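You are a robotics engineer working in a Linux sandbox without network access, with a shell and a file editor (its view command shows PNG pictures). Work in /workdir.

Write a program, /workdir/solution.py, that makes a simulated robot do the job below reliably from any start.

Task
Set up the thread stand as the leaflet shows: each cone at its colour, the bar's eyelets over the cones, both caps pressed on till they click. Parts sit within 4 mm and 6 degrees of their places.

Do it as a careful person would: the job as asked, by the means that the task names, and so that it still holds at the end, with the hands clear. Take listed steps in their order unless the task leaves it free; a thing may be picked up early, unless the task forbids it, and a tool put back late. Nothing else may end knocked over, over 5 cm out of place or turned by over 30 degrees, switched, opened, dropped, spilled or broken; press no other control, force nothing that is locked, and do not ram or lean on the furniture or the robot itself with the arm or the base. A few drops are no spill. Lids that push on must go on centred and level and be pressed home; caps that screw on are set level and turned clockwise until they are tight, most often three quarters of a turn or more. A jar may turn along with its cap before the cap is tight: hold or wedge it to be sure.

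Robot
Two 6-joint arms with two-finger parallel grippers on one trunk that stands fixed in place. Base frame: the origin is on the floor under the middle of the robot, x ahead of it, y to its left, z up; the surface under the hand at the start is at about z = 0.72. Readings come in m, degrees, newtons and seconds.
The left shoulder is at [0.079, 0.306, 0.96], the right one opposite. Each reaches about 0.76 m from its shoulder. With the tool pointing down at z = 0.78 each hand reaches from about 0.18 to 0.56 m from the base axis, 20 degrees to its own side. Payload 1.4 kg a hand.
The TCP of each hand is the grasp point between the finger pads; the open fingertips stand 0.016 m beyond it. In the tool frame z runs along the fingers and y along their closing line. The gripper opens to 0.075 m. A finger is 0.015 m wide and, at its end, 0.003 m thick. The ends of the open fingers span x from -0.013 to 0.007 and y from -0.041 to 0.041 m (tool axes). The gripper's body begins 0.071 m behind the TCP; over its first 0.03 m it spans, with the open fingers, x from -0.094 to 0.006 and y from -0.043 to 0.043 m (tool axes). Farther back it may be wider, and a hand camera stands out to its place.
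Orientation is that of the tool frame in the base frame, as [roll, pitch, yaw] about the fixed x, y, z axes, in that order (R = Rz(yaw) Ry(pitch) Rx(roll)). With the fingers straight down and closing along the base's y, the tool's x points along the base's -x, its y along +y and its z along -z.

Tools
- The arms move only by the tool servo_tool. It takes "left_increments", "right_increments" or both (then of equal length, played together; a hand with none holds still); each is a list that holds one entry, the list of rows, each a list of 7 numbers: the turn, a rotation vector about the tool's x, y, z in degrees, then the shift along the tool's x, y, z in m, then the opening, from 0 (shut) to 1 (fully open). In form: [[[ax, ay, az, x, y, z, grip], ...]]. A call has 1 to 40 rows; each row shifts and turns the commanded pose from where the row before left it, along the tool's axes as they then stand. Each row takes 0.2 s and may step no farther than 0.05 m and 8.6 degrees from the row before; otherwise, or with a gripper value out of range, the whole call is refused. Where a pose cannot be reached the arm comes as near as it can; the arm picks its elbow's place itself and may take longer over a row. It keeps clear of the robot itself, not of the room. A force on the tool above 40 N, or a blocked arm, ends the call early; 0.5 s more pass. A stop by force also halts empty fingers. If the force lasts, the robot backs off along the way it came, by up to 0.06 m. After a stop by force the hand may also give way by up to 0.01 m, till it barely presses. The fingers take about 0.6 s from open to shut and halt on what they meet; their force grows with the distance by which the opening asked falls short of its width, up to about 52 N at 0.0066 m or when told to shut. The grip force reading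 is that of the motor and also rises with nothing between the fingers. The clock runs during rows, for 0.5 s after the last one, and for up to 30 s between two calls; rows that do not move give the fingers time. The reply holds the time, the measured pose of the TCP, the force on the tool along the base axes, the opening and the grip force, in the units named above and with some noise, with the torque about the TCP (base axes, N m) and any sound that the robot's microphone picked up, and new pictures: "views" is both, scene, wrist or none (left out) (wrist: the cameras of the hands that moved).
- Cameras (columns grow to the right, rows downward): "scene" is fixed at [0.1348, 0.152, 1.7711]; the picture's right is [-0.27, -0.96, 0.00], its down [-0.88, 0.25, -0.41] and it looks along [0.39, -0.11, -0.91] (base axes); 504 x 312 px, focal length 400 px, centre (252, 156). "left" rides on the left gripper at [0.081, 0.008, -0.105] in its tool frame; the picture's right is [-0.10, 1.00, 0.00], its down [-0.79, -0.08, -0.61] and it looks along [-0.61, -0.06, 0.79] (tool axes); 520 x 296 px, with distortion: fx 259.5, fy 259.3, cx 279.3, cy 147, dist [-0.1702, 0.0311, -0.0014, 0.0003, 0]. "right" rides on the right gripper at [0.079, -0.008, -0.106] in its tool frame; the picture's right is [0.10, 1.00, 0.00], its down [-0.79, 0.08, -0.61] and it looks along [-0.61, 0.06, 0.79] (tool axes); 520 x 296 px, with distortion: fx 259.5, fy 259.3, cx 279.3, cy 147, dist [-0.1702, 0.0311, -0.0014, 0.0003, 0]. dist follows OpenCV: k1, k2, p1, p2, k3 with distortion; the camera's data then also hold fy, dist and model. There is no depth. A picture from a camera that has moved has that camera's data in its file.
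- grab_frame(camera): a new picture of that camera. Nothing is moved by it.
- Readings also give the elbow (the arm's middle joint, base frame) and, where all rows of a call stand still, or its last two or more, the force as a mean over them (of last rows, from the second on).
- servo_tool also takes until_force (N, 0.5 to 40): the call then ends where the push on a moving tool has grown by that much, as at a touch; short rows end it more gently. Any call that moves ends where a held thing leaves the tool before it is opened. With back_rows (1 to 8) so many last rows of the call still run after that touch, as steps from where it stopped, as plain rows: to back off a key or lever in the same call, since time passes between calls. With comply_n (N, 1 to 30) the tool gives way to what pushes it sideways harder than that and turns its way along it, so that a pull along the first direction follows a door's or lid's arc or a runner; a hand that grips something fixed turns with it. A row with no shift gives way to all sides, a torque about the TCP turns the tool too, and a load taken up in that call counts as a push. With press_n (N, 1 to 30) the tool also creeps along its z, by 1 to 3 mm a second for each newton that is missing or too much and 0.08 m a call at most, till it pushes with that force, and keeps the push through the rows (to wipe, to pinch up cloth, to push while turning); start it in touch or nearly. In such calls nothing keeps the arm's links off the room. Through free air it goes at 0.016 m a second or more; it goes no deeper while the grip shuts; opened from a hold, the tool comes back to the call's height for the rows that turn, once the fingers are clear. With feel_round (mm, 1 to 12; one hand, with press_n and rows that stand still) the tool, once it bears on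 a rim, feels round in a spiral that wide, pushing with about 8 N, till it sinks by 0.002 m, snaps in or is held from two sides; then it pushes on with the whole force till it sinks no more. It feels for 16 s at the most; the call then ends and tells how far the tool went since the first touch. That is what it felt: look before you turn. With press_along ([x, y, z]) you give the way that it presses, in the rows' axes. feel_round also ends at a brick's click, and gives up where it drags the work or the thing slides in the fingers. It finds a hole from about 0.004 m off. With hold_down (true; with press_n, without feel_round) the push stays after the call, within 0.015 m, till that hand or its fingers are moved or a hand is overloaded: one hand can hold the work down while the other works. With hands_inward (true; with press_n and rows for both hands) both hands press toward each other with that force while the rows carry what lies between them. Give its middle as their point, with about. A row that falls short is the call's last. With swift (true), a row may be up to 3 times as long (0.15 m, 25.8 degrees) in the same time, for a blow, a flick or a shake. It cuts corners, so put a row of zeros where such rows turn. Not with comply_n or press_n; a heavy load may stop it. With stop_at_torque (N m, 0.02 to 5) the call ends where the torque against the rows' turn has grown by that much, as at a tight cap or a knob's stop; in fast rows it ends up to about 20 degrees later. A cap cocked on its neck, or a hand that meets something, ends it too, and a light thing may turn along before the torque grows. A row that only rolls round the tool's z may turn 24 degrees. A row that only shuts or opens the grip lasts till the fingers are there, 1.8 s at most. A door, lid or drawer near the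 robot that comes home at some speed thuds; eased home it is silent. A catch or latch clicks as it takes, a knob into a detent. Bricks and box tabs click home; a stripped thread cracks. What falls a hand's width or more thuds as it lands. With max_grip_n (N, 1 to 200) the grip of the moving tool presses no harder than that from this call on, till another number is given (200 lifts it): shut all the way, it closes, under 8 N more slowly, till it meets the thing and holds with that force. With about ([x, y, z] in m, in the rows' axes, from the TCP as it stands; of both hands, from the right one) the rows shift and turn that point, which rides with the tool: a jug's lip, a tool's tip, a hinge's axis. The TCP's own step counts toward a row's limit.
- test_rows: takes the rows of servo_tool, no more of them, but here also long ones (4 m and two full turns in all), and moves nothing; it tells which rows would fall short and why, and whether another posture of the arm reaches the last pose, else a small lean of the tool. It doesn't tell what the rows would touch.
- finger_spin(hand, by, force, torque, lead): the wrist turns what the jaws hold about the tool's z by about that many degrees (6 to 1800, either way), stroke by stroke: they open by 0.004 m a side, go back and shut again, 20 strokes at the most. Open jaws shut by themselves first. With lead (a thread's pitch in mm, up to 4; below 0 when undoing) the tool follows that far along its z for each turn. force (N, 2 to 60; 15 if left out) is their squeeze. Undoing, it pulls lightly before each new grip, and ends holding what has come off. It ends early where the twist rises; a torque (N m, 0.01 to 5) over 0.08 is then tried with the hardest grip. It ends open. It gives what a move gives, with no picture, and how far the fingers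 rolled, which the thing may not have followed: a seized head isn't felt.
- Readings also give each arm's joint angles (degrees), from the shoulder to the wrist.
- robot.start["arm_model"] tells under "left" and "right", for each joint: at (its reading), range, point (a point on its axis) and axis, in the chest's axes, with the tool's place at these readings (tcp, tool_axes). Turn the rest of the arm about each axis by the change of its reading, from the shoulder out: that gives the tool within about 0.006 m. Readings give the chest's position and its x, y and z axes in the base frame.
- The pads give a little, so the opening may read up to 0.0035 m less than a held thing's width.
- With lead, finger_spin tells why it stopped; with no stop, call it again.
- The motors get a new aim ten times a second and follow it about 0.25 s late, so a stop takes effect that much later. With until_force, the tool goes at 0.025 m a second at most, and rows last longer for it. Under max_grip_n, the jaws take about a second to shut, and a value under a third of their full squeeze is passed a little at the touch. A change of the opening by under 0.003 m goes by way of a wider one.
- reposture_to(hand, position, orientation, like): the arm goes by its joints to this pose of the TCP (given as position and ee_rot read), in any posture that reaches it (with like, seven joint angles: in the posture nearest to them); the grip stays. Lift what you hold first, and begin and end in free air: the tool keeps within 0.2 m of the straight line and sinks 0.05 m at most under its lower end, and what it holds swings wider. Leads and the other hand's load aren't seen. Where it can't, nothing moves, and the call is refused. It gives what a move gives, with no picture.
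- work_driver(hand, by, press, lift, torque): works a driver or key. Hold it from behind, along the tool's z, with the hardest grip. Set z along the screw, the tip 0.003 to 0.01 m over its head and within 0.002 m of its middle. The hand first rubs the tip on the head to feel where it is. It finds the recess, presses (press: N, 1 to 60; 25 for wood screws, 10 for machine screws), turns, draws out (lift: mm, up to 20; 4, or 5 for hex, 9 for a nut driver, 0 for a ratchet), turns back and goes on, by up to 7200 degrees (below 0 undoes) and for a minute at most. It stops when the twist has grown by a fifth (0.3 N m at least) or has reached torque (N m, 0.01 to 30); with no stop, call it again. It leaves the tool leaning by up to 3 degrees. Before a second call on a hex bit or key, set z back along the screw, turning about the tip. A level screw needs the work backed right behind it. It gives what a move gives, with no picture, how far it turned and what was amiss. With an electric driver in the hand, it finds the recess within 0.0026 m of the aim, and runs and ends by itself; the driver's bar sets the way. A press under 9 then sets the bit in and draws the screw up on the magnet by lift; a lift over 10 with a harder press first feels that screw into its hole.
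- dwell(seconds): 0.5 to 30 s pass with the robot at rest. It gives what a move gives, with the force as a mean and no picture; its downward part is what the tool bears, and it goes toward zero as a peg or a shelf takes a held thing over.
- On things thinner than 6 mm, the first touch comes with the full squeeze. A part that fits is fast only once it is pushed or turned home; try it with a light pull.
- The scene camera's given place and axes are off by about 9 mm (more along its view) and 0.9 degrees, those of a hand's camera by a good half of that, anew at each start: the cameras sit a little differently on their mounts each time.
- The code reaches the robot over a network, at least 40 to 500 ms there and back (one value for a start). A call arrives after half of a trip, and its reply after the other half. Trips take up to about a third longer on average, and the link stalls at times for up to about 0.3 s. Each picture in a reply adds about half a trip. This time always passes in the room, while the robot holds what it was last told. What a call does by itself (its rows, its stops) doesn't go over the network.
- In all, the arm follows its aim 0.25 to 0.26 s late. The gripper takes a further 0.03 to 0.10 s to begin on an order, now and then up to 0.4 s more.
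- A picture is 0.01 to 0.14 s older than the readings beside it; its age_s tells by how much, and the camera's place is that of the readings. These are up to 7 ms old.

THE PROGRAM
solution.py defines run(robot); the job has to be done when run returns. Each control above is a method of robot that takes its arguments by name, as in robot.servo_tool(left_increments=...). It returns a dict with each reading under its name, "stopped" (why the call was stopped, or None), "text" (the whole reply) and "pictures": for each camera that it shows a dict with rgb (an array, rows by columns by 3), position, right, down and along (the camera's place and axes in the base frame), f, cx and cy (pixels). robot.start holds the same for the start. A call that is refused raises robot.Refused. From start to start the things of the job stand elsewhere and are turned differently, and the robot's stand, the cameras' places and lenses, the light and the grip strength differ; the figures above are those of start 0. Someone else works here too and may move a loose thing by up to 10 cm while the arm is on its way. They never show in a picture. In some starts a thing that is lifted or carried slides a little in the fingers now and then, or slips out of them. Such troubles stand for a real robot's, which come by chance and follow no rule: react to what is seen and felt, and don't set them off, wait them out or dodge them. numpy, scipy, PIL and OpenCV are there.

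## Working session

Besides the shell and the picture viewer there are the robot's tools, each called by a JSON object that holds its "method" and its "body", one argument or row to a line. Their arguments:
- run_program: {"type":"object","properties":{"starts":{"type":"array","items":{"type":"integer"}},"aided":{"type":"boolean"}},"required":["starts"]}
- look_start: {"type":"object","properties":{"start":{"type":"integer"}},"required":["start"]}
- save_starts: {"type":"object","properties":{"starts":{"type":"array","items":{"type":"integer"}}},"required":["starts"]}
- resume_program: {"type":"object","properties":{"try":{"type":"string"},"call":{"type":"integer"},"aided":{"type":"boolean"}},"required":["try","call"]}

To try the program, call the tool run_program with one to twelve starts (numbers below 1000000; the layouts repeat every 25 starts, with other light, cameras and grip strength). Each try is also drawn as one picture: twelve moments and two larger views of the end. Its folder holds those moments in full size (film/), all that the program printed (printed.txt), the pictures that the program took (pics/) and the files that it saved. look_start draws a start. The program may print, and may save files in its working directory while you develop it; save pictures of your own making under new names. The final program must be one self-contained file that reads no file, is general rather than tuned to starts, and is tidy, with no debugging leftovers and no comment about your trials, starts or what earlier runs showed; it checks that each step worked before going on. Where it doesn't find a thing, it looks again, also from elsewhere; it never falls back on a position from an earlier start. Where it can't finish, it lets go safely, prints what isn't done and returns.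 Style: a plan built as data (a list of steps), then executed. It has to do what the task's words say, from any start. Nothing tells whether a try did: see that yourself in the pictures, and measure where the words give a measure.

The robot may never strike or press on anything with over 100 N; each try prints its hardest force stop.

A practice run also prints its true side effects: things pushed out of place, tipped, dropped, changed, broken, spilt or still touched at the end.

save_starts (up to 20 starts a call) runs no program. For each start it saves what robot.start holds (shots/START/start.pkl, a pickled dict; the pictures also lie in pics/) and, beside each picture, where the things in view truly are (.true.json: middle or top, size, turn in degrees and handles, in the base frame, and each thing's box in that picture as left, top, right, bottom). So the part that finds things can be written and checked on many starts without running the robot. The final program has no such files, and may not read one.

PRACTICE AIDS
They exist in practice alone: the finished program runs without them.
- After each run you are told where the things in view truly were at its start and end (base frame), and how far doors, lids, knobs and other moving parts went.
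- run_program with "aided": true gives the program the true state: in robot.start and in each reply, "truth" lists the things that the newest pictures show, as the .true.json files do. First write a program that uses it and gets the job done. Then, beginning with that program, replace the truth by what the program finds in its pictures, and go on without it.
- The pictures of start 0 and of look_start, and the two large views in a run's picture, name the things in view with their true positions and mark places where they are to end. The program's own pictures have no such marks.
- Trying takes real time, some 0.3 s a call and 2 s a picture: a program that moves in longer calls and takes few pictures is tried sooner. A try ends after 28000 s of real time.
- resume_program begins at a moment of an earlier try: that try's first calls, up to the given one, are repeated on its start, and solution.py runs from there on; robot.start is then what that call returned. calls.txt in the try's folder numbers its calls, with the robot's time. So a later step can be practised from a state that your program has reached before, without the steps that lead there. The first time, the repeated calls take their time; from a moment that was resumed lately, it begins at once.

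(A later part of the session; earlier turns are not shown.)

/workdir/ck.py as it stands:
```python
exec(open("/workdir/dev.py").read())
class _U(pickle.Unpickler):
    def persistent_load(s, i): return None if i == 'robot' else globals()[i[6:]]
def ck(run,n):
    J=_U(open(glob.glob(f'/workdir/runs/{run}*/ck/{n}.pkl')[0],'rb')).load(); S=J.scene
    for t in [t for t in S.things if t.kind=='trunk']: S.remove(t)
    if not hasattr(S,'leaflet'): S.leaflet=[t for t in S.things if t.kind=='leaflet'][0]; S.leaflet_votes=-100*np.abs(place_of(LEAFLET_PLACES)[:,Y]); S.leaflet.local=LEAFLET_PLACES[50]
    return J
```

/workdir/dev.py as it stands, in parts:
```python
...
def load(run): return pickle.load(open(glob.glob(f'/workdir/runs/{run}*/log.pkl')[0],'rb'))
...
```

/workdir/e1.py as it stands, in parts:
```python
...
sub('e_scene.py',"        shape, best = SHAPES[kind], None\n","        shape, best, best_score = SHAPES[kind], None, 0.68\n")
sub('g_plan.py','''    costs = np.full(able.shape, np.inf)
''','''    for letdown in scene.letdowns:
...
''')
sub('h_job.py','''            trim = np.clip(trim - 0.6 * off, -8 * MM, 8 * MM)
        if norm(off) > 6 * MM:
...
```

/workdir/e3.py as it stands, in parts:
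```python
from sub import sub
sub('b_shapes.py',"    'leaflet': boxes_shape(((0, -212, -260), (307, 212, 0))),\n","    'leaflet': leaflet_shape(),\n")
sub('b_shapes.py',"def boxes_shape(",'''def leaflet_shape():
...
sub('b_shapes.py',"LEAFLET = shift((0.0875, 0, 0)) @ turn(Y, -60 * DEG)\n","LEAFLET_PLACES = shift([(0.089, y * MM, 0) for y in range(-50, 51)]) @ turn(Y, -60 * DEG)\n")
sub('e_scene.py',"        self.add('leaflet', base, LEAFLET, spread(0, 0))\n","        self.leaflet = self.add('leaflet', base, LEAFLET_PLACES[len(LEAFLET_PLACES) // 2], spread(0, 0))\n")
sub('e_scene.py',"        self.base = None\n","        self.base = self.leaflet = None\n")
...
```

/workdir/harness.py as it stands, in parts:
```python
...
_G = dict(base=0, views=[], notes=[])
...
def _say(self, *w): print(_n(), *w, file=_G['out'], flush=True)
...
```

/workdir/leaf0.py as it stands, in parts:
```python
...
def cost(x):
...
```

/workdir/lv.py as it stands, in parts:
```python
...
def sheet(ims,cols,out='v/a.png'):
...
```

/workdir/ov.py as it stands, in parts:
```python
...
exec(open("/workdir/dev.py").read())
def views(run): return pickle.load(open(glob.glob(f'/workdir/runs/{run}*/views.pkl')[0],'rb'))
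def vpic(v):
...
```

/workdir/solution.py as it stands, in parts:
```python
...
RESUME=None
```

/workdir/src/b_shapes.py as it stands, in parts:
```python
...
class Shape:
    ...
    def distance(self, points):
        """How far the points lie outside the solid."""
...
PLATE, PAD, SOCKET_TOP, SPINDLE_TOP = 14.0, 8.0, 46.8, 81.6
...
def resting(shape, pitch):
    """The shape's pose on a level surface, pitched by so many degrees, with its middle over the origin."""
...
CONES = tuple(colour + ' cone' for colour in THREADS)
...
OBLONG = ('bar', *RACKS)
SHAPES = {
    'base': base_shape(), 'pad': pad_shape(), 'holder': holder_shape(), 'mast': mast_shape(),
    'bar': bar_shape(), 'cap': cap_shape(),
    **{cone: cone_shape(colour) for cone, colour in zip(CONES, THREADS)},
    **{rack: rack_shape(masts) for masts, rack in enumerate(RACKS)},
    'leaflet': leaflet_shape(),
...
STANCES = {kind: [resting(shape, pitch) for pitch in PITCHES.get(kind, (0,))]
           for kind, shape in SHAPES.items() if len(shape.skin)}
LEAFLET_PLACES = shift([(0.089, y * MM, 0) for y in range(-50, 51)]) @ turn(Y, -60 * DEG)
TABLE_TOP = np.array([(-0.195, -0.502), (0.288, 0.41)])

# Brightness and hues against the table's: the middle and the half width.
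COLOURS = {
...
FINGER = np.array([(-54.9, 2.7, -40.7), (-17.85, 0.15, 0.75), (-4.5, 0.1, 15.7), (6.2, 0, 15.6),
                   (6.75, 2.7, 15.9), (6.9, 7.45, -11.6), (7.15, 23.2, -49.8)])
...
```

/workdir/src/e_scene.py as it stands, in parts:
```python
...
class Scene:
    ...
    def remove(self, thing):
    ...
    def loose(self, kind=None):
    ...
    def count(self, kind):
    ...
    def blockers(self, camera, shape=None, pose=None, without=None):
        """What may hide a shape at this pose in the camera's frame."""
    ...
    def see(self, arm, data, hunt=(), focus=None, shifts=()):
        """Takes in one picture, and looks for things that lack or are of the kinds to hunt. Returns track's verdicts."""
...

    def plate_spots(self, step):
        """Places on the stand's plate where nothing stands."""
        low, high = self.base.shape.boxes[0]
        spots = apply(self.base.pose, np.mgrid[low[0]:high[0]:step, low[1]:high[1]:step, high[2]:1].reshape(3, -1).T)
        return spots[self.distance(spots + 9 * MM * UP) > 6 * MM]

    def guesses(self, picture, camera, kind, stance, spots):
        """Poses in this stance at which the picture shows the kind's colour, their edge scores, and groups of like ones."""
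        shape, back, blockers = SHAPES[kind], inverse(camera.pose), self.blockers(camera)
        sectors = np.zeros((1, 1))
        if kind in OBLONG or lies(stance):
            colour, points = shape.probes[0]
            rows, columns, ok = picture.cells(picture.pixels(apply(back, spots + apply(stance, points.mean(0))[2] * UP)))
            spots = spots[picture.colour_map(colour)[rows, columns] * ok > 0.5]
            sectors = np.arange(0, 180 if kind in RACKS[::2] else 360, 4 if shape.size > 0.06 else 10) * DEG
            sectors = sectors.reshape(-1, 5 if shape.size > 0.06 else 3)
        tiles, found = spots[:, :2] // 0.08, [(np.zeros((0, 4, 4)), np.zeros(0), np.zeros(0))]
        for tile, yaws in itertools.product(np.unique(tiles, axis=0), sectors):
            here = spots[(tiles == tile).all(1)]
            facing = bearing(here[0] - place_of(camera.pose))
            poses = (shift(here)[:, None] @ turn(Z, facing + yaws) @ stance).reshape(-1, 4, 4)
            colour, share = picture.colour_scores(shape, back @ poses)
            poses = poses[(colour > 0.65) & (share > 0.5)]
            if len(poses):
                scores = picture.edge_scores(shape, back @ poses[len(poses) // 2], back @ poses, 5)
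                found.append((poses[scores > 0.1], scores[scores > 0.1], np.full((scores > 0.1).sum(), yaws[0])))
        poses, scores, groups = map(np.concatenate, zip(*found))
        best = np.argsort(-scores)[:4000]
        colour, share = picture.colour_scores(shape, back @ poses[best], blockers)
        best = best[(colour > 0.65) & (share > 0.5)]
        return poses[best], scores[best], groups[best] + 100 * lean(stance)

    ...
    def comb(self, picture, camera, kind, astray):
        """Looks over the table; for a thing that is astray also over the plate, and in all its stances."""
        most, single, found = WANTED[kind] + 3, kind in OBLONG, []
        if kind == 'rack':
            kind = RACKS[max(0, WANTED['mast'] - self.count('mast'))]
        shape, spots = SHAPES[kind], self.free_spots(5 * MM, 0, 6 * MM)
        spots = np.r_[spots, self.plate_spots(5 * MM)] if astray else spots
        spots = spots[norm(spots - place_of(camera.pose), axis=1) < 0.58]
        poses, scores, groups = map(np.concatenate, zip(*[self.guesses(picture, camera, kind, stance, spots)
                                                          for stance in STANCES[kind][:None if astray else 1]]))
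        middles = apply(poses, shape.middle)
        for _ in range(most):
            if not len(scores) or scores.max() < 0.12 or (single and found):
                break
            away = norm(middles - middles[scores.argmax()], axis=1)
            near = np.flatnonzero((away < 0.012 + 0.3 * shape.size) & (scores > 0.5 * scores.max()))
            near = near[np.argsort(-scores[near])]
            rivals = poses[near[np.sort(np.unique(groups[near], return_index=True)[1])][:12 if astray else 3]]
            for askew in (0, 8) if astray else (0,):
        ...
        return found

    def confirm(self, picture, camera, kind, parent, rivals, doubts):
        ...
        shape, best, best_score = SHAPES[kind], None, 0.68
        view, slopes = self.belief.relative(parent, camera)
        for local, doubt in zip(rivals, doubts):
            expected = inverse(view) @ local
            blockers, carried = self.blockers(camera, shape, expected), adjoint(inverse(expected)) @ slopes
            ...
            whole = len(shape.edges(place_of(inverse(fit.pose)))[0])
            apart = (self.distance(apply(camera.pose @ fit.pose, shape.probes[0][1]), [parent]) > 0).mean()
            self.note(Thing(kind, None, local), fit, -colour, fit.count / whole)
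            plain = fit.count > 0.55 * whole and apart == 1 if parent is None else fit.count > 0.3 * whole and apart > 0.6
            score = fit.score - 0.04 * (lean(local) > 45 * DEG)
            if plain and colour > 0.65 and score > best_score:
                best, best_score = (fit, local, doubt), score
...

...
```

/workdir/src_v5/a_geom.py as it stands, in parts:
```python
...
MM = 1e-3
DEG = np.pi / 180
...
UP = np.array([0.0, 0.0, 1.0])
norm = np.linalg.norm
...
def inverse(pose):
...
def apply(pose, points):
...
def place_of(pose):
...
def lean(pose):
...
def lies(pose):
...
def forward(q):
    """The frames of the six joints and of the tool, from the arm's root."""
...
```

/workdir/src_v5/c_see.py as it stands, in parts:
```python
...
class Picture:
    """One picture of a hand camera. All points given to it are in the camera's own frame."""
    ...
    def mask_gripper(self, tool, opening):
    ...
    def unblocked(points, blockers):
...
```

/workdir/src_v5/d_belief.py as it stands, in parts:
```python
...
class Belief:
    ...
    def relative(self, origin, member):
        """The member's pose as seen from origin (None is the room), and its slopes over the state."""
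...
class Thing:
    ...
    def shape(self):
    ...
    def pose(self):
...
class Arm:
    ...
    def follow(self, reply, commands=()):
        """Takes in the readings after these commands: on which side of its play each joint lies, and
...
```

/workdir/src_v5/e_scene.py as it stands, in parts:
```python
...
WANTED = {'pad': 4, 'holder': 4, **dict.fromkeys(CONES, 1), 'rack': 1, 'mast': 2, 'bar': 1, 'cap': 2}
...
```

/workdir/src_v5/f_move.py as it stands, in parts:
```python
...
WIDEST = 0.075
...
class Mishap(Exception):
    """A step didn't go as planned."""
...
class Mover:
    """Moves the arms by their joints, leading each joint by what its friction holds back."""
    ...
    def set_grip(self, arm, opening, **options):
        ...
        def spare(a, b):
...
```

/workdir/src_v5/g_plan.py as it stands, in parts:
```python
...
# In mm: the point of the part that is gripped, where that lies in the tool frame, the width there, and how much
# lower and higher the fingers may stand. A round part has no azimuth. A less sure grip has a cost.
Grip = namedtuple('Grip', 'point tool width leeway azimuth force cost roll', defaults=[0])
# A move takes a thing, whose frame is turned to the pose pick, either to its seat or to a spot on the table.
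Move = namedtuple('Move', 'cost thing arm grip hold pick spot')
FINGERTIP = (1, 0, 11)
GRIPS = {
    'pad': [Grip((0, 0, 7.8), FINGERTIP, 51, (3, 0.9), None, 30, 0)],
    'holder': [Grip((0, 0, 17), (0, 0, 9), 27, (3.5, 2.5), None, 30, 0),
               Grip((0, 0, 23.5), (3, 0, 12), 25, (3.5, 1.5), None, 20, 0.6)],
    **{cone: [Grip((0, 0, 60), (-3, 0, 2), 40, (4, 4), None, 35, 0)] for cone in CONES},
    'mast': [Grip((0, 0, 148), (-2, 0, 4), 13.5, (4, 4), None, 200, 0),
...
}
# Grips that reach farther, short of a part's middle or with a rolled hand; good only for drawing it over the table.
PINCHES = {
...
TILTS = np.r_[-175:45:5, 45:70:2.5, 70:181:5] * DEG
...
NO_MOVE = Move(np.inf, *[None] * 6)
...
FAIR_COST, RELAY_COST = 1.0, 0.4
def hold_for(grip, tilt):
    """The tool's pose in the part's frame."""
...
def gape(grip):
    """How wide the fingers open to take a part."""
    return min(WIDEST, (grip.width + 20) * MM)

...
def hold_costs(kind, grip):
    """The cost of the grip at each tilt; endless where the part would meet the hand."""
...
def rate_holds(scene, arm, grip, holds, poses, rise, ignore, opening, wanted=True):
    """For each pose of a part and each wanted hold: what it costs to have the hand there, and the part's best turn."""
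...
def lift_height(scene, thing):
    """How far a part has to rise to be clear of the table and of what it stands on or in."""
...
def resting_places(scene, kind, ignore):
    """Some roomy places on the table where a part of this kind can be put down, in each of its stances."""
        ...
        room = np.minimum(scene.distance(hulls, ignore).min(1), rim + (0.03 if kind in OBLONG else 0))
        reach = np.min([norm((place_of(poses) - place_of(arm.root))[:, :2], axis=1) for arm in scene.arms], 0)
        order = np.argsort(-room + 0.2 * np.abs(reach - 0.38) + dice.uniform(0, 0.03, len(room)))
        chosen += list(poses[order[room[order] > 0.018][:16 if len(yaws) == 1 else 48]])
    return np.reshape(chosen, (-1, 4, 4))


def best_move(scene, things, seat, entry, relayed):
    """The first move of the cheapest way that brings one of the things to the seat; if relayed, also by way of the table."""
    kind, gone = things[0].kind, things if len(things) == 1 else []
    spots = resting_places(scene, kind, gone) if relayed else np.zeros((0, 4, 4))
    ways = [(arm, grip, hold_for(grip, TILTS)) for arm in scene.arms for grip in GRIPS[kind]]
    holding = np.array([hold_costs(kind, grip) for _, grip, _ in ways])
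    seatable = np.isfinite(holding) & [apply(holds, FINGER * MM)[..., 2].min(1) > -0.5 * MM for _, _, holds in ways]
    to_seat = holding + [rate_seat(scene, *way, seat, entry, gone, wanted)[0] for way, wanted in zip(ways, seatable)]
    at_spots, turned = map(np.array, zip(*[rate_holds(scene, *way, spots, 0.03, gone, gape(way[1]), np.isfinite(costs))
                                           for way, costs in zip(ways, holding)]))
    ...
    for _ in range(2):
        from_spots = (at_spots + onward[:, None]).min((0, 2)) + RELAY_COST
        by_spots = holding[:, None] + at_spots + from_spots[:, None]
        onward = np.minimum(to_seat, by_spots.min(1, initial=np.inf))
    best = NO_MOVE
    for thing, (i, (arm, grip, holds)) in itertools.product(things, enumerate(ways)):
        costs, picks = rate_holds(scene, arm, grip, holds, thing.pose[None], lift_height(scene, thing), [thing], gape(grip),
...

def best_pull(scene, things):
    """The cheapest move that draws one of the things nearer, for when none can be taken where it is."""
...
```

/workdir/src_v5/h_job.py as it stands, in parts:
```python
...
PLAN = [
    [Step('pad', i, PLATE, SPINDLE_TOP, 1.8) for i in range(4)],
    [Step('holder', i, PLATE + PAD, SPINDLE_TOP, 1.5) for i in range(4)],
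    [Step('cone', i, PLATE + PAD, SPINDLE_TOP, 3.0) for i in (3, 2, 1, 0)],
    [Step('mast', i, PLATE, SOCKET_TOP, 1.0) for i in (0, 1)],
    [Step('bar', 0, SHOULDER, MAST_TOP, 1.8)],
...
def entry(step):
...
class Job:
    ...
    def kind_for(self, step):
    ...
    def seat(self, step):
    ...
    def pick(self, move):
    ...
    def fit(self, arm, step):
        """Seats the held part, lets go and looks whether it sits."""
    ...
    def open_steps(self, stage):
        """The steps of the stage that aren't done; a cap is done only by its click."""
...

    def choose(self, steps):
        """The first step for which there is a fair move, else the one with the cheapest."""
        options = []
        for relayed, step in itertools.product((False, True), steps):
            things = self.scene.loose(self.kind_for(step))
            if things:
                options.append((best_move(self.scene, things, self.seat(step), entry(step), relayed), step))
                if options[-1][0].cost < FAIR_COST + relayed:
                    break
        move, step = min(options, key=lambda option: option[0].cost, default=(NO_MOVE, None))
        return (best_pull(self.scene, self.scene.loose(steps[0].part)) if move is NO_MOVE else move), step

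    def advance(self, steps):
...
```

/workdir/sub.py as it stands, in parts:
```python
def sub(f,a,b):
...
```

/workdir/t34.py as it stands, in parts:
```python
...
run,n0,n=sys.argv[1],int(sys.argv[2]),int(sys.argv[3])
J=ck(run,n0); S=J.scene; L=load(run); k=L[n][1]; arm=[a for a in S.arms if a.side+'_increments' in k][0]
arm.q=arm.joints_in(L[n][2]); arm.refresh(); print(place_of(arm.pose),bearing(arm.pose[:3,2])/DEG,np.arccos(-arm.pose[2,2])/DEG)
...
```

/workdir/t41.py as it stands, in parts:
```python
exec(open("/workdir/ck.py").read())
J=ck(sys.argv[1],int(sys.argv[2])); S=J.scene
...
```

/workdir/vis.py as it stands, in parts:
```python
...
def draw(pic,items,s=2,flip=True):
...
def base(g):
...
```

```bash
cd /workdir && cp -r src src_v6 && cat > rp.py <<'E'
# rp.py RUN ck last kind [drop]: replay the views after a checkpoint through the present code
exec(open("/workdir/ck.py").read())
run,n0,n1,kind=sys.argv[1],int(sys.argv[2]),int(sys.argv[3]),sys.argv[4].replace('_',' ')
J=ck(run,n0); S=J.scene; L=load(run); V=pickle.load(open(glob.glob(f'/workdir/runs/{run}*/views.pkl')[0],'rb')); ims=[]
notes=[]; Scene.note=lambda s,t,f,b,sh: notes.append((t.kind,round(float(f.score),2),f.count,round(float(b),2),round(sh,2),round(lean(t.local)/DEG)))
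off=int(os.environ.get('OFF',0))
for i in range(n0+1,n1+1):
    name,k,r=L[i-off]
    for a in S.arms:
        if a.side+'_increments' in k or k.get('hand')==a.side: a.follow(r)
    for v in [v for v in V if v['n']==i]:
        arm=[a for a in S.arms if a.side==v['side']][0]; notes.clear(); t0=time.time()
        if sys.argv[5:]:
            for t in S.loose(kind):
                if t.sightings<4: S.remove(t)
        ver=S.see(arm,v['data'])
        print(i,'%.1fs'%(time.time()-t0),[(apply(inverse(S.base.pose),t.middle).__mul__(1000).round(),round(lean(t.pose)/DEG),t.sightings,t.misses) for t in S.loose(kind) if t.sightings<6])
        if os.environ.get('N'): print('   ',[n[1:] for n in notes if n[0]==kind])
        p=Picture(v['data']); p.mask_gripper(inverse(arm.camera.local),arm.opening); back=inverse(arm.camera.pose)
        ims.append(draw(p,[(t.shape,back@t.pose,S.blockers(arm.camera,without=t),(0,255,0) if t.sightings>5 else (255,0,255)) for t in S.things if t.kind==kind],float(os.environ.get('SC',1.3)),None,str(i)))
sheet(ims[-int(os.environ.get('K',6)):],2)
E
python - <<'E'
from sub import sub
sub('b_shapes.py',"""           for kind, shape in SHAPES.items() if len(shape.skin)}
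""","""           for kind, shape in SHAPES.items() if len(shape.skin)}
SLANTS = {kind: [resting(SHAPES[kind], pitch) for pitch in pitches]
          for kind, pitches in {'pad': (25, 60), 'holder': (30, 60, 120, 150), 'cap': (45, 135),
                                **dict.fromkeys(CONES, (35, 70, 120))}.items()}
""")
sub('e_scene.py','''        """Places on the stand's plate where nothing stands."""
        low, high = self.base.shape.boxes[0]
''','''        """Places on the stand's plate, and just beyond its rim, where nothing stands."""
        low, high = self.base.shape.boxes[0] + np.outer((-1, 1), (15 * MM, 15 * MM, 0))
''')
sub('e_scene.py','''        poses, scores, groups = map(np.concatenate, zip(*[self.guesses(picture, camera, kind, stance, spots)
                                                          for stance in STANCES[kind][:None if astray else 1]]))
''','''        stances = STANCES[kind] + SLANTS.get(kind, []) if astray else STANCES[kind][:1]
        poses, scores, groups = map(np.concatenate, zip(*[self.guesses(picture, camera, kind, stance, spots)
                                                          for stance in stances]))
''')
sub('e_scene.py',"if kind in OBLONG or lies(stance):\n            colour, points","if kind in OBLONG or 0.1 < lean(stance) < 3:\n            colour, points")
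E
N=1 python rp.py 018_start1 208 214 holder drop | cut -c1-700
```

```text
209 1.0s [(array([  84., -141.,   29.]), 120, 1, 0)]
    [(0.82, 25, 0.27, 0.26, 1), (0.78, 58, 0.29, 0.59, 1), (0.79, 59, 0.23, 0.6, 0), (0.74, 66, -1.0, 1.02, 60), (0.73, 78, -1.0, 1.0, 120), (0.78, 68, -1.0, 0.99, 120), (0.6, 63, -1.0, 1.0, 150), (0.58, 63, -1.0, 0.97, 150), (0.6, 67, -1.0, 1.0, 92), (0.63, 67, -1.0, 1.0, 150), (0.53, 70, -1.0, 1.0, 150), (0.78, 62, -1.0, 0.91, 92), (0.6, 68, -1.0, 1.01, 150), (0.78, 70, -1.0, 1.0, 120), (0.61, 69, -1.0, 1.01, 150)]
210 1.2s [(array([  87., -140.,   21.]), 57, 1, 0)]
    [(0.69, 60, -1.0, 0.87, 92), (0.7, 64, -1.0, 1.03, 120), (0.54, 62, -1.0, 0.9, 60), (0.69, 63, -1.0, 1.0, 120), (0.69, 60, -1.0, 0.87, 92), (0.61, 63, -1.0, 0.98, 150), (0.61, 64, -1.0, 1.02, 150), (0.61, 88, -1.0, 0.94, 120), (0.6, 63, -1.0, 1.0, 150), (0.58, 88, -1.0, 0.94, 120), (0.6, 60, -1.0, 0.88, 60), (0.53, 67, -1.0, 1.0, 150), (0.78, 53, -1.0, 0.79, 92), (0.78, 54, -1.0, 0.78, 120), (0.84, 50, -1.0, 0.75, 60), (0.71, 64, -1.0, 1.0, 120), (0.78, 54, -1.0, 0.79, 92), (0.65, 63, -1.0, 1.5, 150), (0.61, 62, -1.0, 0.97, 150), (0.66, 76, -1.0, 0.8, 120), (0.62, 62, -1.0, 0.97, 150), (0.66, 74, -1.0, 0.79, 120), (0.84, 51, -1.0, 0.76, 60), (0.61, 66, -1.0, 1.03, 150)]
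211 1.2s [(array([  91., -141.,   21.]), 86, 1, 0)]
    [(0.8, 55, 0.43, 0.57, 1), (0.61, 64, -1.0, 1.02, 120), (0.57, 59, -1.0, 0.87, 60), (0.61, 63, -1.0, 1.0, 120), (0.63, 62, -1.0, 0.94, 92), (0.51, 69, -1.0, 0.99, 120), (0.58, 88, -1.0, 0.94, 120), (0.61, 63, -1.0, 1.0, 150), (0.61, 63, -1.0, 0.98, 150), (0.61, 70, -1.0, 1.11, 150), (0.58, 70, -1.0, 1.0, 120), (0.51, 68, -1.0, 0.99, 150), (0.55, 66, -1.0, 0.99, 150), (0.79, 48, -1.0, 0.71, 120), (0.67, 56, -1.0, 0.82, 60), (0.78, 52, -1.0, 0.76, 120), (0.8, 44, -1.0, 0.65, 92), (0.66, 64, -1.0, 0.98, 120), (0.72, 79, -1.0, 1.04, 120), (0.64, 60, -1.0, 0.86, 150), (0.64, 61, -1.0, 0.88, 150), (0.66, 57, -1.0, 0.84, 150), (0.61, 63, -1.0, 1.0, 120), (0.66, 58, -1.0, 0.85, 150), (0.63, 63, 
212 1.1s [(array([  86., -146.,   29.]), 120, 1, 0)]
    [(0.8, 55, 0.21, 0.58, 1), (0.8, 57, 0.21, 0.59, 1), (0.76, 57, 0.17, 0.59, 0), (0.74, 65, -1.0, 0.97, 120), (0.68, 62, -1.0, 0.93, 92), (0.75, 95, -1.0, 1.0, 60), (0.68, 63, -1.0, 0.94, 92), (0.74, 66, -1.0, 1.0, 120), (0.76, 95, -1.0, 1.0, 60), (0.7, 95, -1.0, 1.0, 92), (0.72, 63, -1.0, 1.0, 150), (0.73, 69, -1.0, 1.0, 120), (0.74, 69, -1.0, 0.99, 150), (0.8, 65, -1.0, 0.94, 120), (0.63, 42, -1.0, 0.67, 150)]
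213 1.2s [(array([  89., -140.,   21.]), 72, 1, 0)]
    [(0.84, 17, 0.53, 0.17, 1), (0.69, 61, -1.0, 0.91, 92), (0.68, 64, -1.0, 1.0, 60), (0.68, 61, -1.0, 0.91, 92), (0.67, 64, -1.0, 1.0, 120), (0.72, 77, -1.0, 1.0, 120), (0.67, 62, -1.0, 0.97, 120), (0.63, 65, -1.0, 1.03, 150), (0.61, 64, -0.96, 1.0, 150), (0.58, 60, -1.0, 0.86, 180), (0.64, 65, -1.0, 1.03, 150), (0.57, 67, -1.0, 0.99, 150), (0.52, 67, -1.0, 0.99, 150), (0.74, 50, -1.0, 0.74, 92), (0.68, 61, -1.0, 0.91, 60), (0.76, 50, -1.0, 0.75, 92), (0.75, 58, -1.0, 0.85, 120), (0.74, 87, -1.0, 0.94, 120), (0.75, 60, -1.0, 0.9, 120), (0.64, 64, -1.0, 1.0, 150), (0.62, 69, -0.96, 1.0, 150), (0.64, 55, -1.0, 0.83, 180), (0.61, 63, -1.0, 1.0, 150), (0.65, 67, -1.0, 1.0, 150), (0.63, 67, -1.
214 1.7s [(array([  88., -141.,   20.]), 59, 1, 0)]
    [(0.78, 17, 0.29, 0.18, 1), (0.8, 47, 0.34, 0.51, 1), (0.79, 29, 0.26, 0.3, 0), (0.69, 63, -1.0, 1.0, 120), (0.66, 64, -1.0, 1.0, 120), (0.64, 88, -1.0, 0.94, 120), (0.64, 63, -1.0, 0.91, 92), (0.54, 61, -1.0, 0.91, 60), (0.64, 88, -1.0, 0.94, 120), (0.61, 63, -1.0, 0.98, 150), (0.65, 61, -1.0, 0.88, 92), (0.53, 61, -1.0, 0.91, 60), (0.52, 66, -1.0, 0.99, 150), (0.61, 63, -1.0, 0.98, 150), (0.53, 69, -1.0, 0.99, 120), (0.68, 64, -1.0, 1.0, 120), (0.71, 63, -1.0, 0.98, 120), (0.66, 64, -1.0, 0.82, 120), (0.76, 49, -1.0, 0.73, 92), (0.84, 65, -1.0, 0.97, 60), (0.64, 83, -1.0, 0.87, 120), (0.66, 63, -1.0, 0.98, 150), (0.74, 51, -1.0, 0.76, 92), (0.84, 64, -1.0, 0.96, 60), (0.62, 65, -1.0, 0
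```

View /workdir/v/a.png

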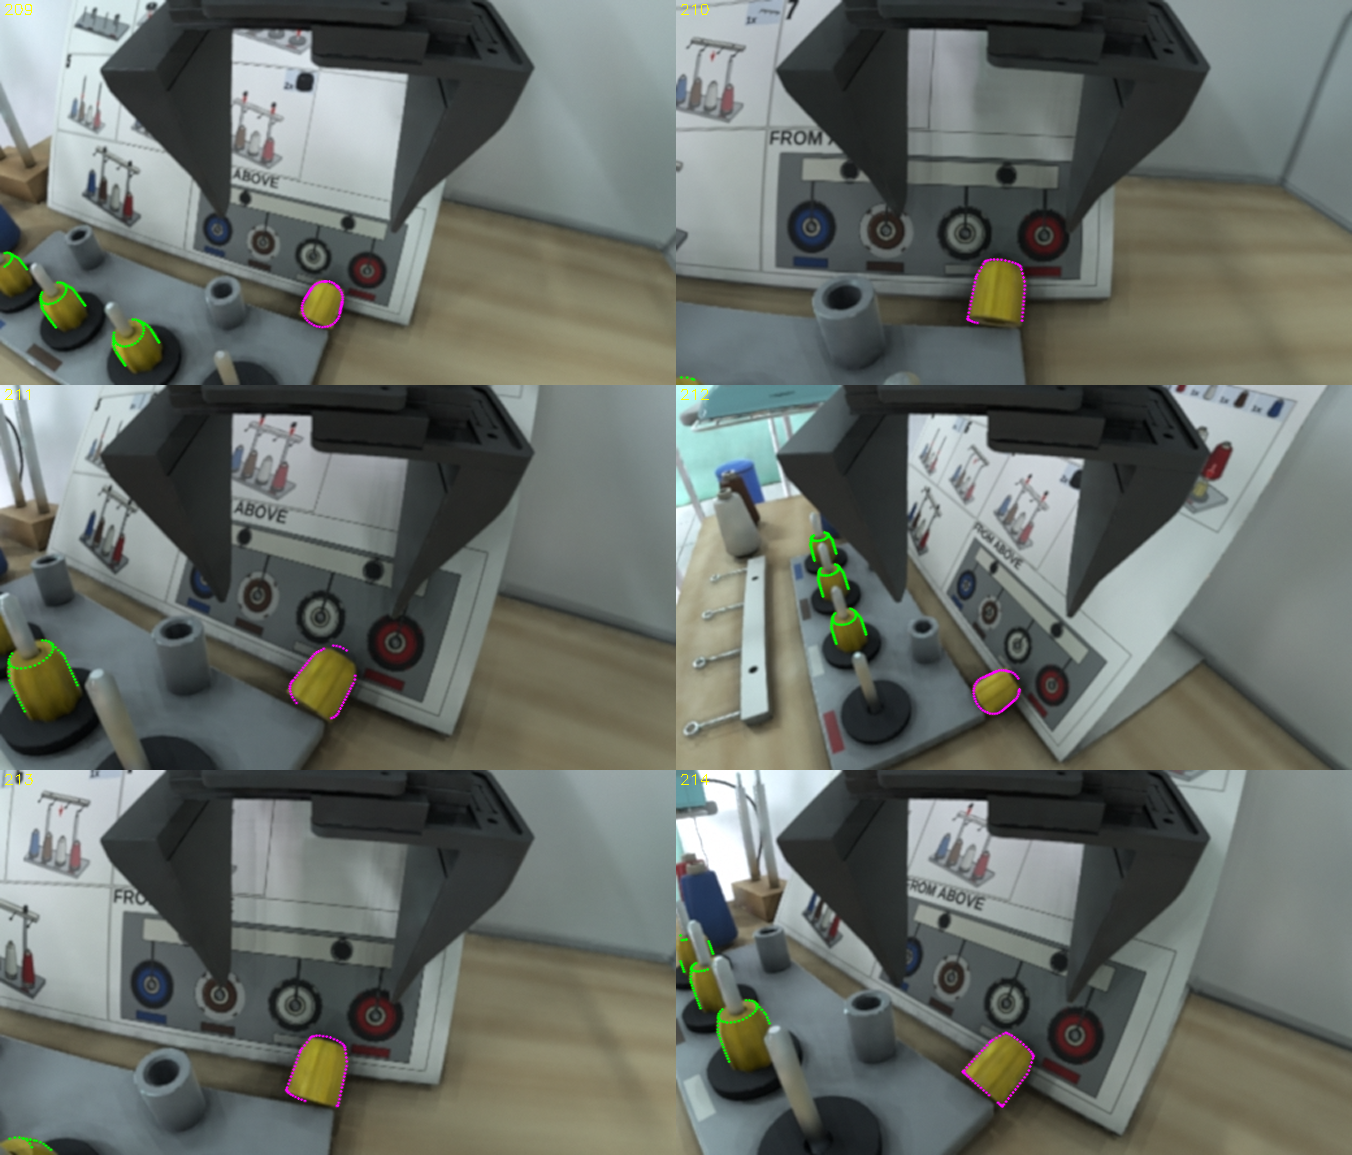

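```bash
cd /workdir && python - <<'E'
from sub import sub
sub('g_plan.py',"""# lower and higher the fingers may stand. A round part has no azimuth. A less sure grip has a cost.
Grip = namedtuple('Grip', 'point tool width leeway azimuth force cost roll', defaults=[0])
""","""# lower and higher the fingers may stand. A round part has no azimuth. A less sure grip has a cost. The open
# fingers have some width to spare.
Grip = namedtuple('Grip', 'point tool width leeway azimuth force cost roll spare', defaults=[0, 20])
""")
sub('g_plan.py',"""# Grips that reach farther,""","""# Grips for a part in a tight place; good only for moving it to a better one.
SNUG = {
    kind: [grip._replace(point=point, tool=FINGERTIP, width=width, cost=0.7, spare=10)
           for grip in GRIPS[kind][:2 if kind == 'bar' else 1] for point, width in places]
    for kind, places in {
        'pad': [((0, 0, 7.8), 51)],
        'holder': [((0, 0, 9), 27), ((0, 0, 21), 26)],
        **dict.fromkeys(CONES, [((0, 0, 30), 47), ((0, 0, 50), 42), ((0, 0, 70), 38)]),
        'mast': [((0, 0, z), 13.5) for z in (50, 80, 110)],
        'bar': [((0, y, 8.5), 22) for y in (-60, 0, 60)],
        'cap': [((0, 0, 8), 19)],
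    }.items()
}
# Grips that reach farther,""")
sub('g_plan.py',"(grip.width + 20) * MM","(grip.width + grip.spare) * MM")
sub('g_plan.py','''def best_move(scene, things, seat, entry, relayed):
    """The first move of the cheapest way that brings one of the things to the seat; if relayed, also by way of the table."""
    kind, gone = things[0].kind, things if len(things) == 1 else []
    spots = resting_places(scene, kind, gone) if relayed else np.zeros((0, 4, 4))
    ways = [(arm, grip, hold_for(grip, TILTS)) for arm in scene.arms for grip in GRIPS[kind]]
    holding = np.array([hold_costs(kind, grip) for _, grip, _ in ways])
    seatable = np.isfinite(holding) & [apply(holds, FINGER * MM)[..., 2].min(1) > -0.5 * MM for _, _, holds in ways]
''','''def best_move(scene, things, seat, entry, effort):
    """The first move of the cheapest way that brings one of the things to the seat.

    With an effort of 1 the way may lead by the table, with one of 2 it may begin with a snug grip.
    """
    kind, gone = things[0].kind, things if len(things) == 1 else []
    spots = resting_places(scene, kind, gone) if effort else np.zeros((0, 4, 4))
    ways = [(arm, grip, hold_for(grip, TILTS)) for arm in scene.arms for grip in GRIPS[kind] + SNUG[kind] * (effort > 1)]
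    holding = np.array([hold_costs(kind, grip) for _, grip, _ in ways])
    seatable = np.isfinite(holding) & [(apply(holds, FINGER * MM)[..., 2].min(1) > -0.5 * MM) & (grip in GRIPS[kind])
                                       for _, grip, holds in ways]
''')
sub('h_job.py','''    def choose(self, steps):
        """The first step for which there is a fair move, else the one with the cheapest."""
        options = []
        for relayed, step in itertools.product((False, True), steps):
            things = self.scene.loose(self.kind_for(step))
            if things:
                options.append((best_move(self.scene, things, self.seat(step), entry(step), relayed), step))
                if options[-1][0].cost < FAIR_COST + relayed:
                    break
        move, step = min(options, key=lambda option: option[0].cost, default=(NO_MOVE, None))
        return (best_pull(self.scene, self.scene.loose(steps[0].part)) if move is NO_MOVE else move), step
''','''    def choose_among(self, steps, parts):
        """The first step for which there is a fair move with one of the parts, else the one with the cheapest."""
        options = [(NO_MOVE, steps[0])]
        for effort, step in itertools.product(range(3), steps):
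            things = [thing for thing in parts if thing.kind == self.kind_for(step)]
            if things:
                options.append((best_move(self.scene, things, self.seat(step), entry(step), effort), step))
                if options[-1][0].cost < FAIR_COST + effort:
                    break
        return min(options, key=lambda option: option[0].cost)

    def choose(self, steps):
        """The next move and its step. A part that has dropped onto the stand goes first."""
        loose = self.scene.loose()
        for parts in (list(filter(self.scene.on_plate, loose)), loose):
            move, step = self.choose_among(steps, parts)
            if move is not NO_MOVE:
                return move, step
        return best_pull(self.scene, self.scene.loose(step.part)), step
''')
sub('e_scene.py','''    def plate_spots(self, step):
        """Places on the stand's plate, and just beyond its rim, where nothing stands."""
        low, high = self.base.shape.boxes[0] + np.outer((-1, 1), (15 * MM, 15 * MM, 0))
        spots = apply(self.base.pose, np.mgrid[low[0]:high[0]:step, low[1]:high[1]:step, high[2]:1].reshape(3, -1).T)
        return spots[self.distance(spots + 9 * MM * UP) > 6 * MM]
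''','''    def plate_spots(self, step):
        """Places on the stand's plate, and just beyond its rim, where nothing stands."""
        low, high = PLATE_AREA
        spots = apply(self.base.pose, np.mgrid[low[0]:high[0]:step, low[1]:high[1]:step, PLATE * MM:1].reshape(3, -1).T)
        return spots[self.distance(spots + 9 * MM * UP) > 6 * MM]

    def on_plate(self, thing):
        place = apply(inverse(self.base.pose), thing.middle)[:2]
        return ((PLATE_AREA[0] < place) & (place < PLATE_AREA[1])).all()
''')
sub('b_shapes.py',"TABLE_TOP = np.array([(-0.195, -0.502), (0.288, 0.41)])\n","TABLE_TOP = np.array([(-0.195, -0.502), (0.288, 0.41)])\nPLATE_AREA = np.array([(-0.057, -0.165), (0.092, 0.165)])\n")
sub('e_scene.py','''        view, slopes = self.belief.relative(parent, camera)
''','''        view, slopes = self.belief.relative(parent, camera)
        alike = [(thing.shape, inverse(camera.pose) @ thing.pose, 0) for thing in self.things if thing.kind == kind]
''')
sub('e_scene.py','''            apart = (self.distance(apply(camera.pose @ fit.pose, shape.probes[0][1]), [parent]) > 0).mean()
''','''            probes = apply(fit.pose, shape.probes[0][1])
            apart = (self.distance(apply(camera.pose, probes), [parent]) > 0).mean()
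            unexplained = picture.unblocked(3 * probes, alike).mean()
''')
sub('e_scene.py',"if plain and colour > 0.65 and score > best_score:","if plain and colour > 0.65 and unexplained > 0.4 and score > best_score:")
E
cat > t42.py <<'E'
exec(open("/workdir/ck.py").read())
J=ck(sys.argv[1],int(sys.argv[2])); S=J.scene
for st in PLAN:
    steps=J.open_steps(st)
    if steps: break
for t in S.loose():
    if t.kind.endswith(steps[0].part): print(t.kind,apply(inverse(S.base.pose),t.middle)/MM,(inverse(S.base.pose)@t.pose)[:3,2],t.sightings,t.tries)
t0=time.time(); m,step=J.choose(steps); print(step[:2],'%.2f'%m.cost,m.grip,'%.0fs'%(time.time()-t0))
if m.thing: print(m.arm.side,'tilt',np.arccos(-m.hold[2,2])/DEG,'tool z',(m.pick@m.hold)[:3,2],'y',(m.pick@m.hold)[:3,1],None if m.spot is None else (place_of(m.spot),lean(m.spot)/DEG))
E
python t42.py 018_start4 144; python t42.py 018_start1 214;python t42.py 018_start1 167; N= python rp.py 018_start4 93 107 holder | cut -c1-300
```

```text
holder [ 38.69 103.24  26.45] [ 0.34  0.94 -0.03] 2 0
('holder', 3) inf None 83s
holder [  89.91 -140.98   20.44] [ 0.97 -0.01  0.24] 2 0
('holder', 3) 3.22 Grip(point=(0, 0, 9), tool=(1, 0, 11), width=27, leeway=(3.5, 2.5), azimuth=None, force=30, cost=0.7, roll=0, spare=10) 45s
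right tilt 95.00000000000001 tool z [ 0.33  0.   -0.95] y [-0.01  1.    0.  ] (array([ 0.35, -0.3 ,  0.73]), np.float64(91.7))
holder [  32.19 -199.2    14.82] [ 0. -0.  1.] 29 0
holder [ 183.28 -345.77   14.63] [-0.  0.  1.] 18 0
holder [ 152.06 -282.94   14.76] [0. 0. 1.] 26 0
holder [  85.97 -135.33   24.12] [0.98 0.16 0.14] 2 0
('holder', 2) 2.24 Grip(point=(0, 0, 17), tool=(0, 0, 9), width=27, leeway=(3.5, 2.5), azimuth=None, force=30, cost=0, roll=0, spare=20) 92s
right tilt 100.00000000000001 tool z [ 0.31  0.06 -0.95] y [-0.18  0.98  0.  ] (array([ 0.35, -0.22,  0.73]), np.float64(91.7))
97 4.6s [(array([-144., -368.,   15.]), 0, 4, 0), (array([ 32., 105.,  27.]), 92, 1, 0)]
98 4.2s [(array([-144., -368.,   15.]), 0, 5, 0), (array([ 38., 103.,  27.]), 92, 1, 0)]
99 0.2s [(array([-144., -368.,   15.]), 0, 5, 0), (array([ 38., 103.,  27.]), 92, 2, 0)]
101 0.2s [(array([-144., -368.,   15.]), 0, 5, 0), (array([ 38., 103.,  27.]), 92, 2, 0)]
102 0.1s [(array([-144., -368.,   15.]), 0, 5, 0), (array([ 38., 103.,  27.]), 92, 3, 0)]
104 0.1s [(array([ 38., 103.,  27.]), 92, 4, 0)]
106 0.1s [(array([ 38., 103.,  27.]), 92, 4, 0)]
107 0.1s [(array([ 38., 103.,  27.]), 92, 4, 0)]
```

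```bash
cd /workdir && cat > t43.py <<'E'
exec(open("/workdir/ck.py").read())
import inspect
J=ck(sys.argv[1],int(sys.argv[2])); S=J.scene
for st in PLAN:
    steps=J.open_steps(st)
    if steps: break
src=open('/workdir/src/g_plan.py').read(); src=src[src.index('def best_move'):src.index('def best_pull')].replace("    best = NO_MOVE\n","    best = NO_MOVE; globals()['LOC']=locals()\n")
exec(src)
step=steps[0]; things=[t for t in S.loose(J.kind_for(step)) if t.sightings<6 or len(S.loose(J.kind_for(step)))==1]
m=best_move(S,things,J.seat(step),entry(step),2); print(m.cost); L=LOC
def rng(c): 
    k=np.flatnonzero(np.isfinite(c)); return '-' if not len(k) else '%d tilts %s best %.2f@%.0f'%(len(k),(TILTS[k[[0,-1]]]/DEG).round(),c.min(),TILTS[c.argmin()]/DEG)
print(len(L['spots']),lies(L['spots']).sum())
for i,(arm,grip,holds) in enumerate(L['ways']):
    c,p=rate_holds(S,arm,grip,holds,things[0].pose[None],lift_height(S,things[0]),things,gape(grip),np.isfinite(L['holding'][i]))
    print(arm.side,grip.point,'\n  hold',rng(L['holding'][i]),'| seat',rng(L['to_seat'][i]),'\n  lying',rng(L['at_spots'][i][lies(L['spots'])].min(0)),'| upright',rng(L['at_spots'][i][~lies(L['spots'])].min(0,initial=np.inf)),'\n  onward',rng(L['onward'][i]),'| pick',rng(c[0]))
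print(L['from_spots'])
E
python t43.py 018_start4 144
```

```text
inf
64 48
right (0, 0, 17) 
  hold 77 tilts [-175.  180.] best 0.00@25 | seat 29 tilts [-55.  65.] best 0.00@25 
  lying 46 tilts [-135.  145.] best 0.00@-90 | upright 23 tilts [-45.  55.] best 0.00@10 
  onward 62 tilts [-135.  145.] best 0.00@25 | pick -
right (0, 0, 23.5) 
  hold 77 tilts [-175.  180.] best 0.60@25 | seat 32 tilts [-60.  70.] best 0.60@25 
  lying 46 tilts [-135.  145.] best 0.00@-90 | upright 25 tilts [-50.  58.] best 0.00@10 
  onward 62 tilts [-135.  145.] best 0.60@25 | pick -
right (0, 0, 9) 
  hold 77 tilts [-175.  180.] best 0.70@25 | seat - 
  lying 46 tilts [-135.  145.] best 0.00@95 | upright 22 tilts [-45.  52.] best 0.00@10 
  onward 62 tilts [-135.  145.] best 1.11@25 | pick -
right (0, 0, 21) 
  hold 77 tilts [-175.  180.] best 0.70@25 | seat - 
  lying 46 tilts [-135.  145.] best 0.00@-90 | upright 25 tilts [-50.  58.] best 0.00@10 
  onward 62 tilts [-135.  145.] best 1.11@25 | pick -
left (0, 0, 17) 
  hold 77 tilts [-175.  180.] best 0.00@25 | seat 16 tilts [-45.  65.] best 0.10@30 
  lying 6 tilts [-50. 145.] best 0.83@140 | upright 5 tilts [45. 55.] best 0.74@50 
  onward 20 tilts [-50. 145.] best 0.10@30 | pick -
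left (0, 0, 23.5) 
  hold 77 tilts [-175.  180.] best 0.60@25 | seat 19 tilts [-50.  70.] best 0.70@30 
  lying 7 tilts [-55. 145.] best 0.91@-45 | upright 6 tilts [45. 58.] best 0.67@50 
  onward 23 tilts [-55. 145.] best 0.70@30 | pick 4 tilts [-75.  95.] best 2.37@90
left (0, 0, 9) 
  hold 77 tilts [-175.  180.] best 0.70@25 | seat - 
  lying 7 tilts [-50. 145.] best 0.71@140 | upright 4 tilts [45. 52.] best 0.83@48 
  onward 11 tilts [-50. 145.] best 2.05@45 | pick -
left (0, 0, 21) 
  hold 77 tilts [-175.  180.] best 0.70@25 | seat - 
  lying 8 tilts [-55. 145.] best 0.91@140 | upright 6 tilts [45. 58.] best 0.67@50 
  onward 14 tilts [-55. 145.] best 1.90@50 | pick 5 tilts [65. 90.] best 2.43@90
[0.41 0.41 0.41 0.43 0.55 0.5  0.52 0.59 0.53 0.41 0.41 0.52 0.57 0.51 0.4  0.4  1.31 1.82 1.38 0.95 0.9  0.9  2.41 1.92 1.34 0.99 1.33 0.91 1.17 1.37 0.84 0.87 1.23
 1.87 1.79 1.32 1.34 1.38 0.91 0.86 1.95 0.88 1.8  1.89 1.83 1.35 1.49 1.23 1.89 0.81 1.39 1.36 0.89 1.92 1.98 1.08 1.76 1.13 1.85 1.25 1.25 2.3  1.78 1.94]
```

```bash
cd /workdir && python - <<'E'
from sub import sub
sub('g_plan.py','''        reach = np.min([norm((place_of(poses) - place_of(arm.root))[:, :2], axis=1) for arm in scene.arms], 0)
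        order = np.argsort(-room + 0.2 * np.abs(reach - 0.38) + dice.uniform(0, 0.03, len(room)))
        chosen += list(poses[order[room[order] > 0.018][:16 if len(yaws) == 1 else 48]])
''','''        poses, room, best = poses[room > 0.018], room[room > 0.018], set()
        awkward = np.abs([norm((place_of(poses) - place_of(arm.root))[:, :2], axis=1) - 0.38 for arm in scene.arms])
        for stretch in (*awkward, awkward.max(0)):
            best.update(np.argsort(-room + 0.4 * stretch + dice.uniform(0, 0.03, len(room)))[:6 if len(yaws) == 1 else 22])
        chosen += list(poses[sorted(best)])
''')
E
(python t42.py 018_start4 144; python syn.py 0 13 15) & python syn.py 0 16 19 24; wait
```

```text
16 ['cap'] bar0R c0.95 g0
19 ['cap'] pad3 c1.25 g0; bar0R c1.01 g0
24 ['cap'] bar0R c0.93 g1
holder [ 38.69 103.24  26.45] [ 0.34  0.94 -0.03] 2 0
('holder', 3) 4.73 Grip(point=(0, 0, 23.5), tool=(3, 0, 12), width=25, leeway=(3.5, 1.5), azimuth=None, force=20, cost=0.6, roll=0, spare=20) 149s
left tilt 90.00000000000001 tool z [-0.01 -0.03 -1.  ] y [-0.94  0.34  0.  ] (array([0.34, 0.17, 0.73]), np.float64(91.7))
13 ['cap'] bar0R c0.95 g0
15 ['cap'] bar0R c0.95 g0
```

```bash
cd /workdir && python - <<'E'
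from sub import sub
sub('g_plan.py',"'holder': [((0, 0, 9), 27), ((0, 0, 21), 26)],","'holder': [((0, 0, 7), 27), ((0, 0, 15), 27), ((0, 0, 24), 25)],")
E
cat > x4.py <<'E'

# forced drops at random (experiment)
_start=int(os.getcwd().split('start')[-1]); _r=np.random.default_rng(_start)
DROPS={k:[int(_r.integers(n)),_r.uniform(0.15,1)] for k,n in dict(pad=4,holder=4,cone=4,mast=2,bar=1,cap=2).items() if _r.uniform()<0.6}
if RESUME: DROPS={k:v for k,v in DROPS.items() if k in os.environ.get('KEEP','')}
_travel=Mover.travel; _trace=Mover.trace
def _travel2(self,arm,*a,**k):
    _G['drop']=None
    if arm.held is not None and (kind:=arm.held.kind.split()[-1]) in DROPS:
        DROPS[kind][0]-=1
        if DROPS[kind][0]<0: _G['drop']=DROPS.pop(kind)[1]
    try: _travel(self,arm,*a,**k)
    finally: _G['drop']=None
def _trace2(self,arm,path,free,snap):
    share=_G.pop('drop',None)
    if not share: return _trace(self,arm,path,free,snap)
    P=place_of(forward(np.array(path))[:,6]); d=np.r_[0,np.cumsum(norm(np.diff(P,axis=0),axis=1))]; k=min(len(path)-1,max(2,int(np.searchsorted(d,share*d[-1]))))
    _trace(self,arm,path[:k],False,False); arm.grip=min(1,(arm.opening+0.014)/WIDEST); _trace(self,arm,path[k:k+1],False,False); self.set_grip(arm,0)
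    _say(None,'FORCED DROP',arm.held.kind,'%.2f'%share,apply(inverse(self.scene.base.pose),place_of(arm.held.pose))/MM); arm.adrift=True
    raise Mishap('the held thing left the tool')
Mover.travel=_travel2; Mover.trace=_trace2
_do=Job.do_stage
def _do2(self,stage):
    need={'holder':'pad','cone':'holder'}.get(stage[0].part)
    if need: stage=[s for s in stage if (need,s.index) in self.seated]
    try: _do(self,stage)
    except Stuck as e:
        _say(None,'STUCK',e); print('STUCK',e)
        if stage[0].part in('mast','bar','cap'): raise
        self.scene.leads.clear()
        for k in WANTED:
            if k.endswith(stage[0].part): WANTED[k]=min(WANTED[k],self.scene.count(k))
Job.do_stage=_do2
E
python - <<'E'
import numpy as np
for s in range(100,112):
    r=np.random.default_rng(s); print(s,{k:[int(r.integers(n)),round(r.uniform(0.15,1),2)] for k,n in dict(pad=4,holder=4,cone=4,mast=2,bar=1,cap=2).items() if r.uniform()<0.6})
E
python build.py x4.py; cat sm.py
```

```text
100 {'holder': [0, 0.19], 'mast': [0, 0.82]}
101 {'holder': [0, 0.65], 'cone': [3, 0.93], 'bar': [0, 0.98], 'cap': [1, 0.73]}
102 {'pad': [2, 0.85], 'holder': [2, 0.73], 'cone': [1, 0.63], 'bar': [0, 0.24], 'cap': [1, 0.81]}
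103 {'pad': [0, 0.3], 'mast': [0, 0.4]}
104 {'cone': [0, 0.47], 'cap': [0, 0.7]}
105 {'cone': [2, 0.49], 'mast': [1, 0.9], 'bar': [0, 0.67], 'cap': [0, 0.77]}
106 {'holder': [0, 0.54], 'mast': [0, 0.43], 'bar': [0, 0.42], 'cap': [1, 0.21]}
107 {'holder': [3, 0.77], 'cone': [2, 0.22], 'mast': [0, 0.29], 'cap': [1, 0.34]}
108 {'cone': [0, 0.35], 'mast': [0, 0.56], 'cap': [0, 0.6]}
109 {'pad': [1, 0.79], 'holder': [3, 0.66], 'cone': [3, 0.58], 'mast': [0, 1.0], 'cap': [0, 0.33]}
110 {'holder': [0, 0.58], 'cone': [2, 0.89], 'mast': [1, 0.23], 'bar': [0, 0.6], 'cap': [1, 0.2]}
111 {'pad': [2, 0.58], 'mast': [0, 0.83], 'cap': [0, 0.44]}
# sm.py RUN... : short summary of out.txt
import sys,glob,re
for a in sys.argv[1:]:
  for d in sorted(glob.glob(f'/workdir/runs/{a}*')):
    L=open(d+'/out.txt').read().split('\n'); print('#####',d.split('/')[-1],L[-2]); cur=None; out=[]
    for l in L:
        w=l.split(' ',2)
        if len(w)<2: continue
        k=w[1]
        if k=='==':
            m=re.match(r"(\d+) == \('(\w+)', (\d)\) (\S+).* (right|left) (\(.*\)) cost (\S+) tilt (\d+)",l)
            out.append(f"\n{m[1]} {m[2]}{m[3]} {m[5][0]} {'' if m[4]=='direct' else 'RELAY '}c{m[7]} t{m[8]} "+(l[l.index('lean'):]+' ' if not l.endswith(('lean 0','lean 1')) else ''))
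        elif k in('grasp','aim','engage','lower','press'): out.append(k[0])
        elif k=='held':
            v=[float(x) for x in re.findall(r'-?\d+\.?\d*(?:e-?\d+)?',l.split('[')[1])]
            if 'True' not in l or max(map(abs,v))>1.5: out.append(' {'+l+'} ')
        elif k=='seated':
            v=[float(x) for x in re.findall(r'-?\d+\.?\d*(?:e-?\d+)?',l.split('[')[1])]
            if 'True' not in l or max(map(abs,v))>1.6: out.append(' {'+l+'} ')
        elif k in('CHECKPOINT','opening','view','END'): pass
        elif 'snap' in l: out.append('*')
        else: out.append(' {'+l[:200]+'} ')
    s=''.join(out).split('\n'); print(' | '.join(x for x in s if x))
```

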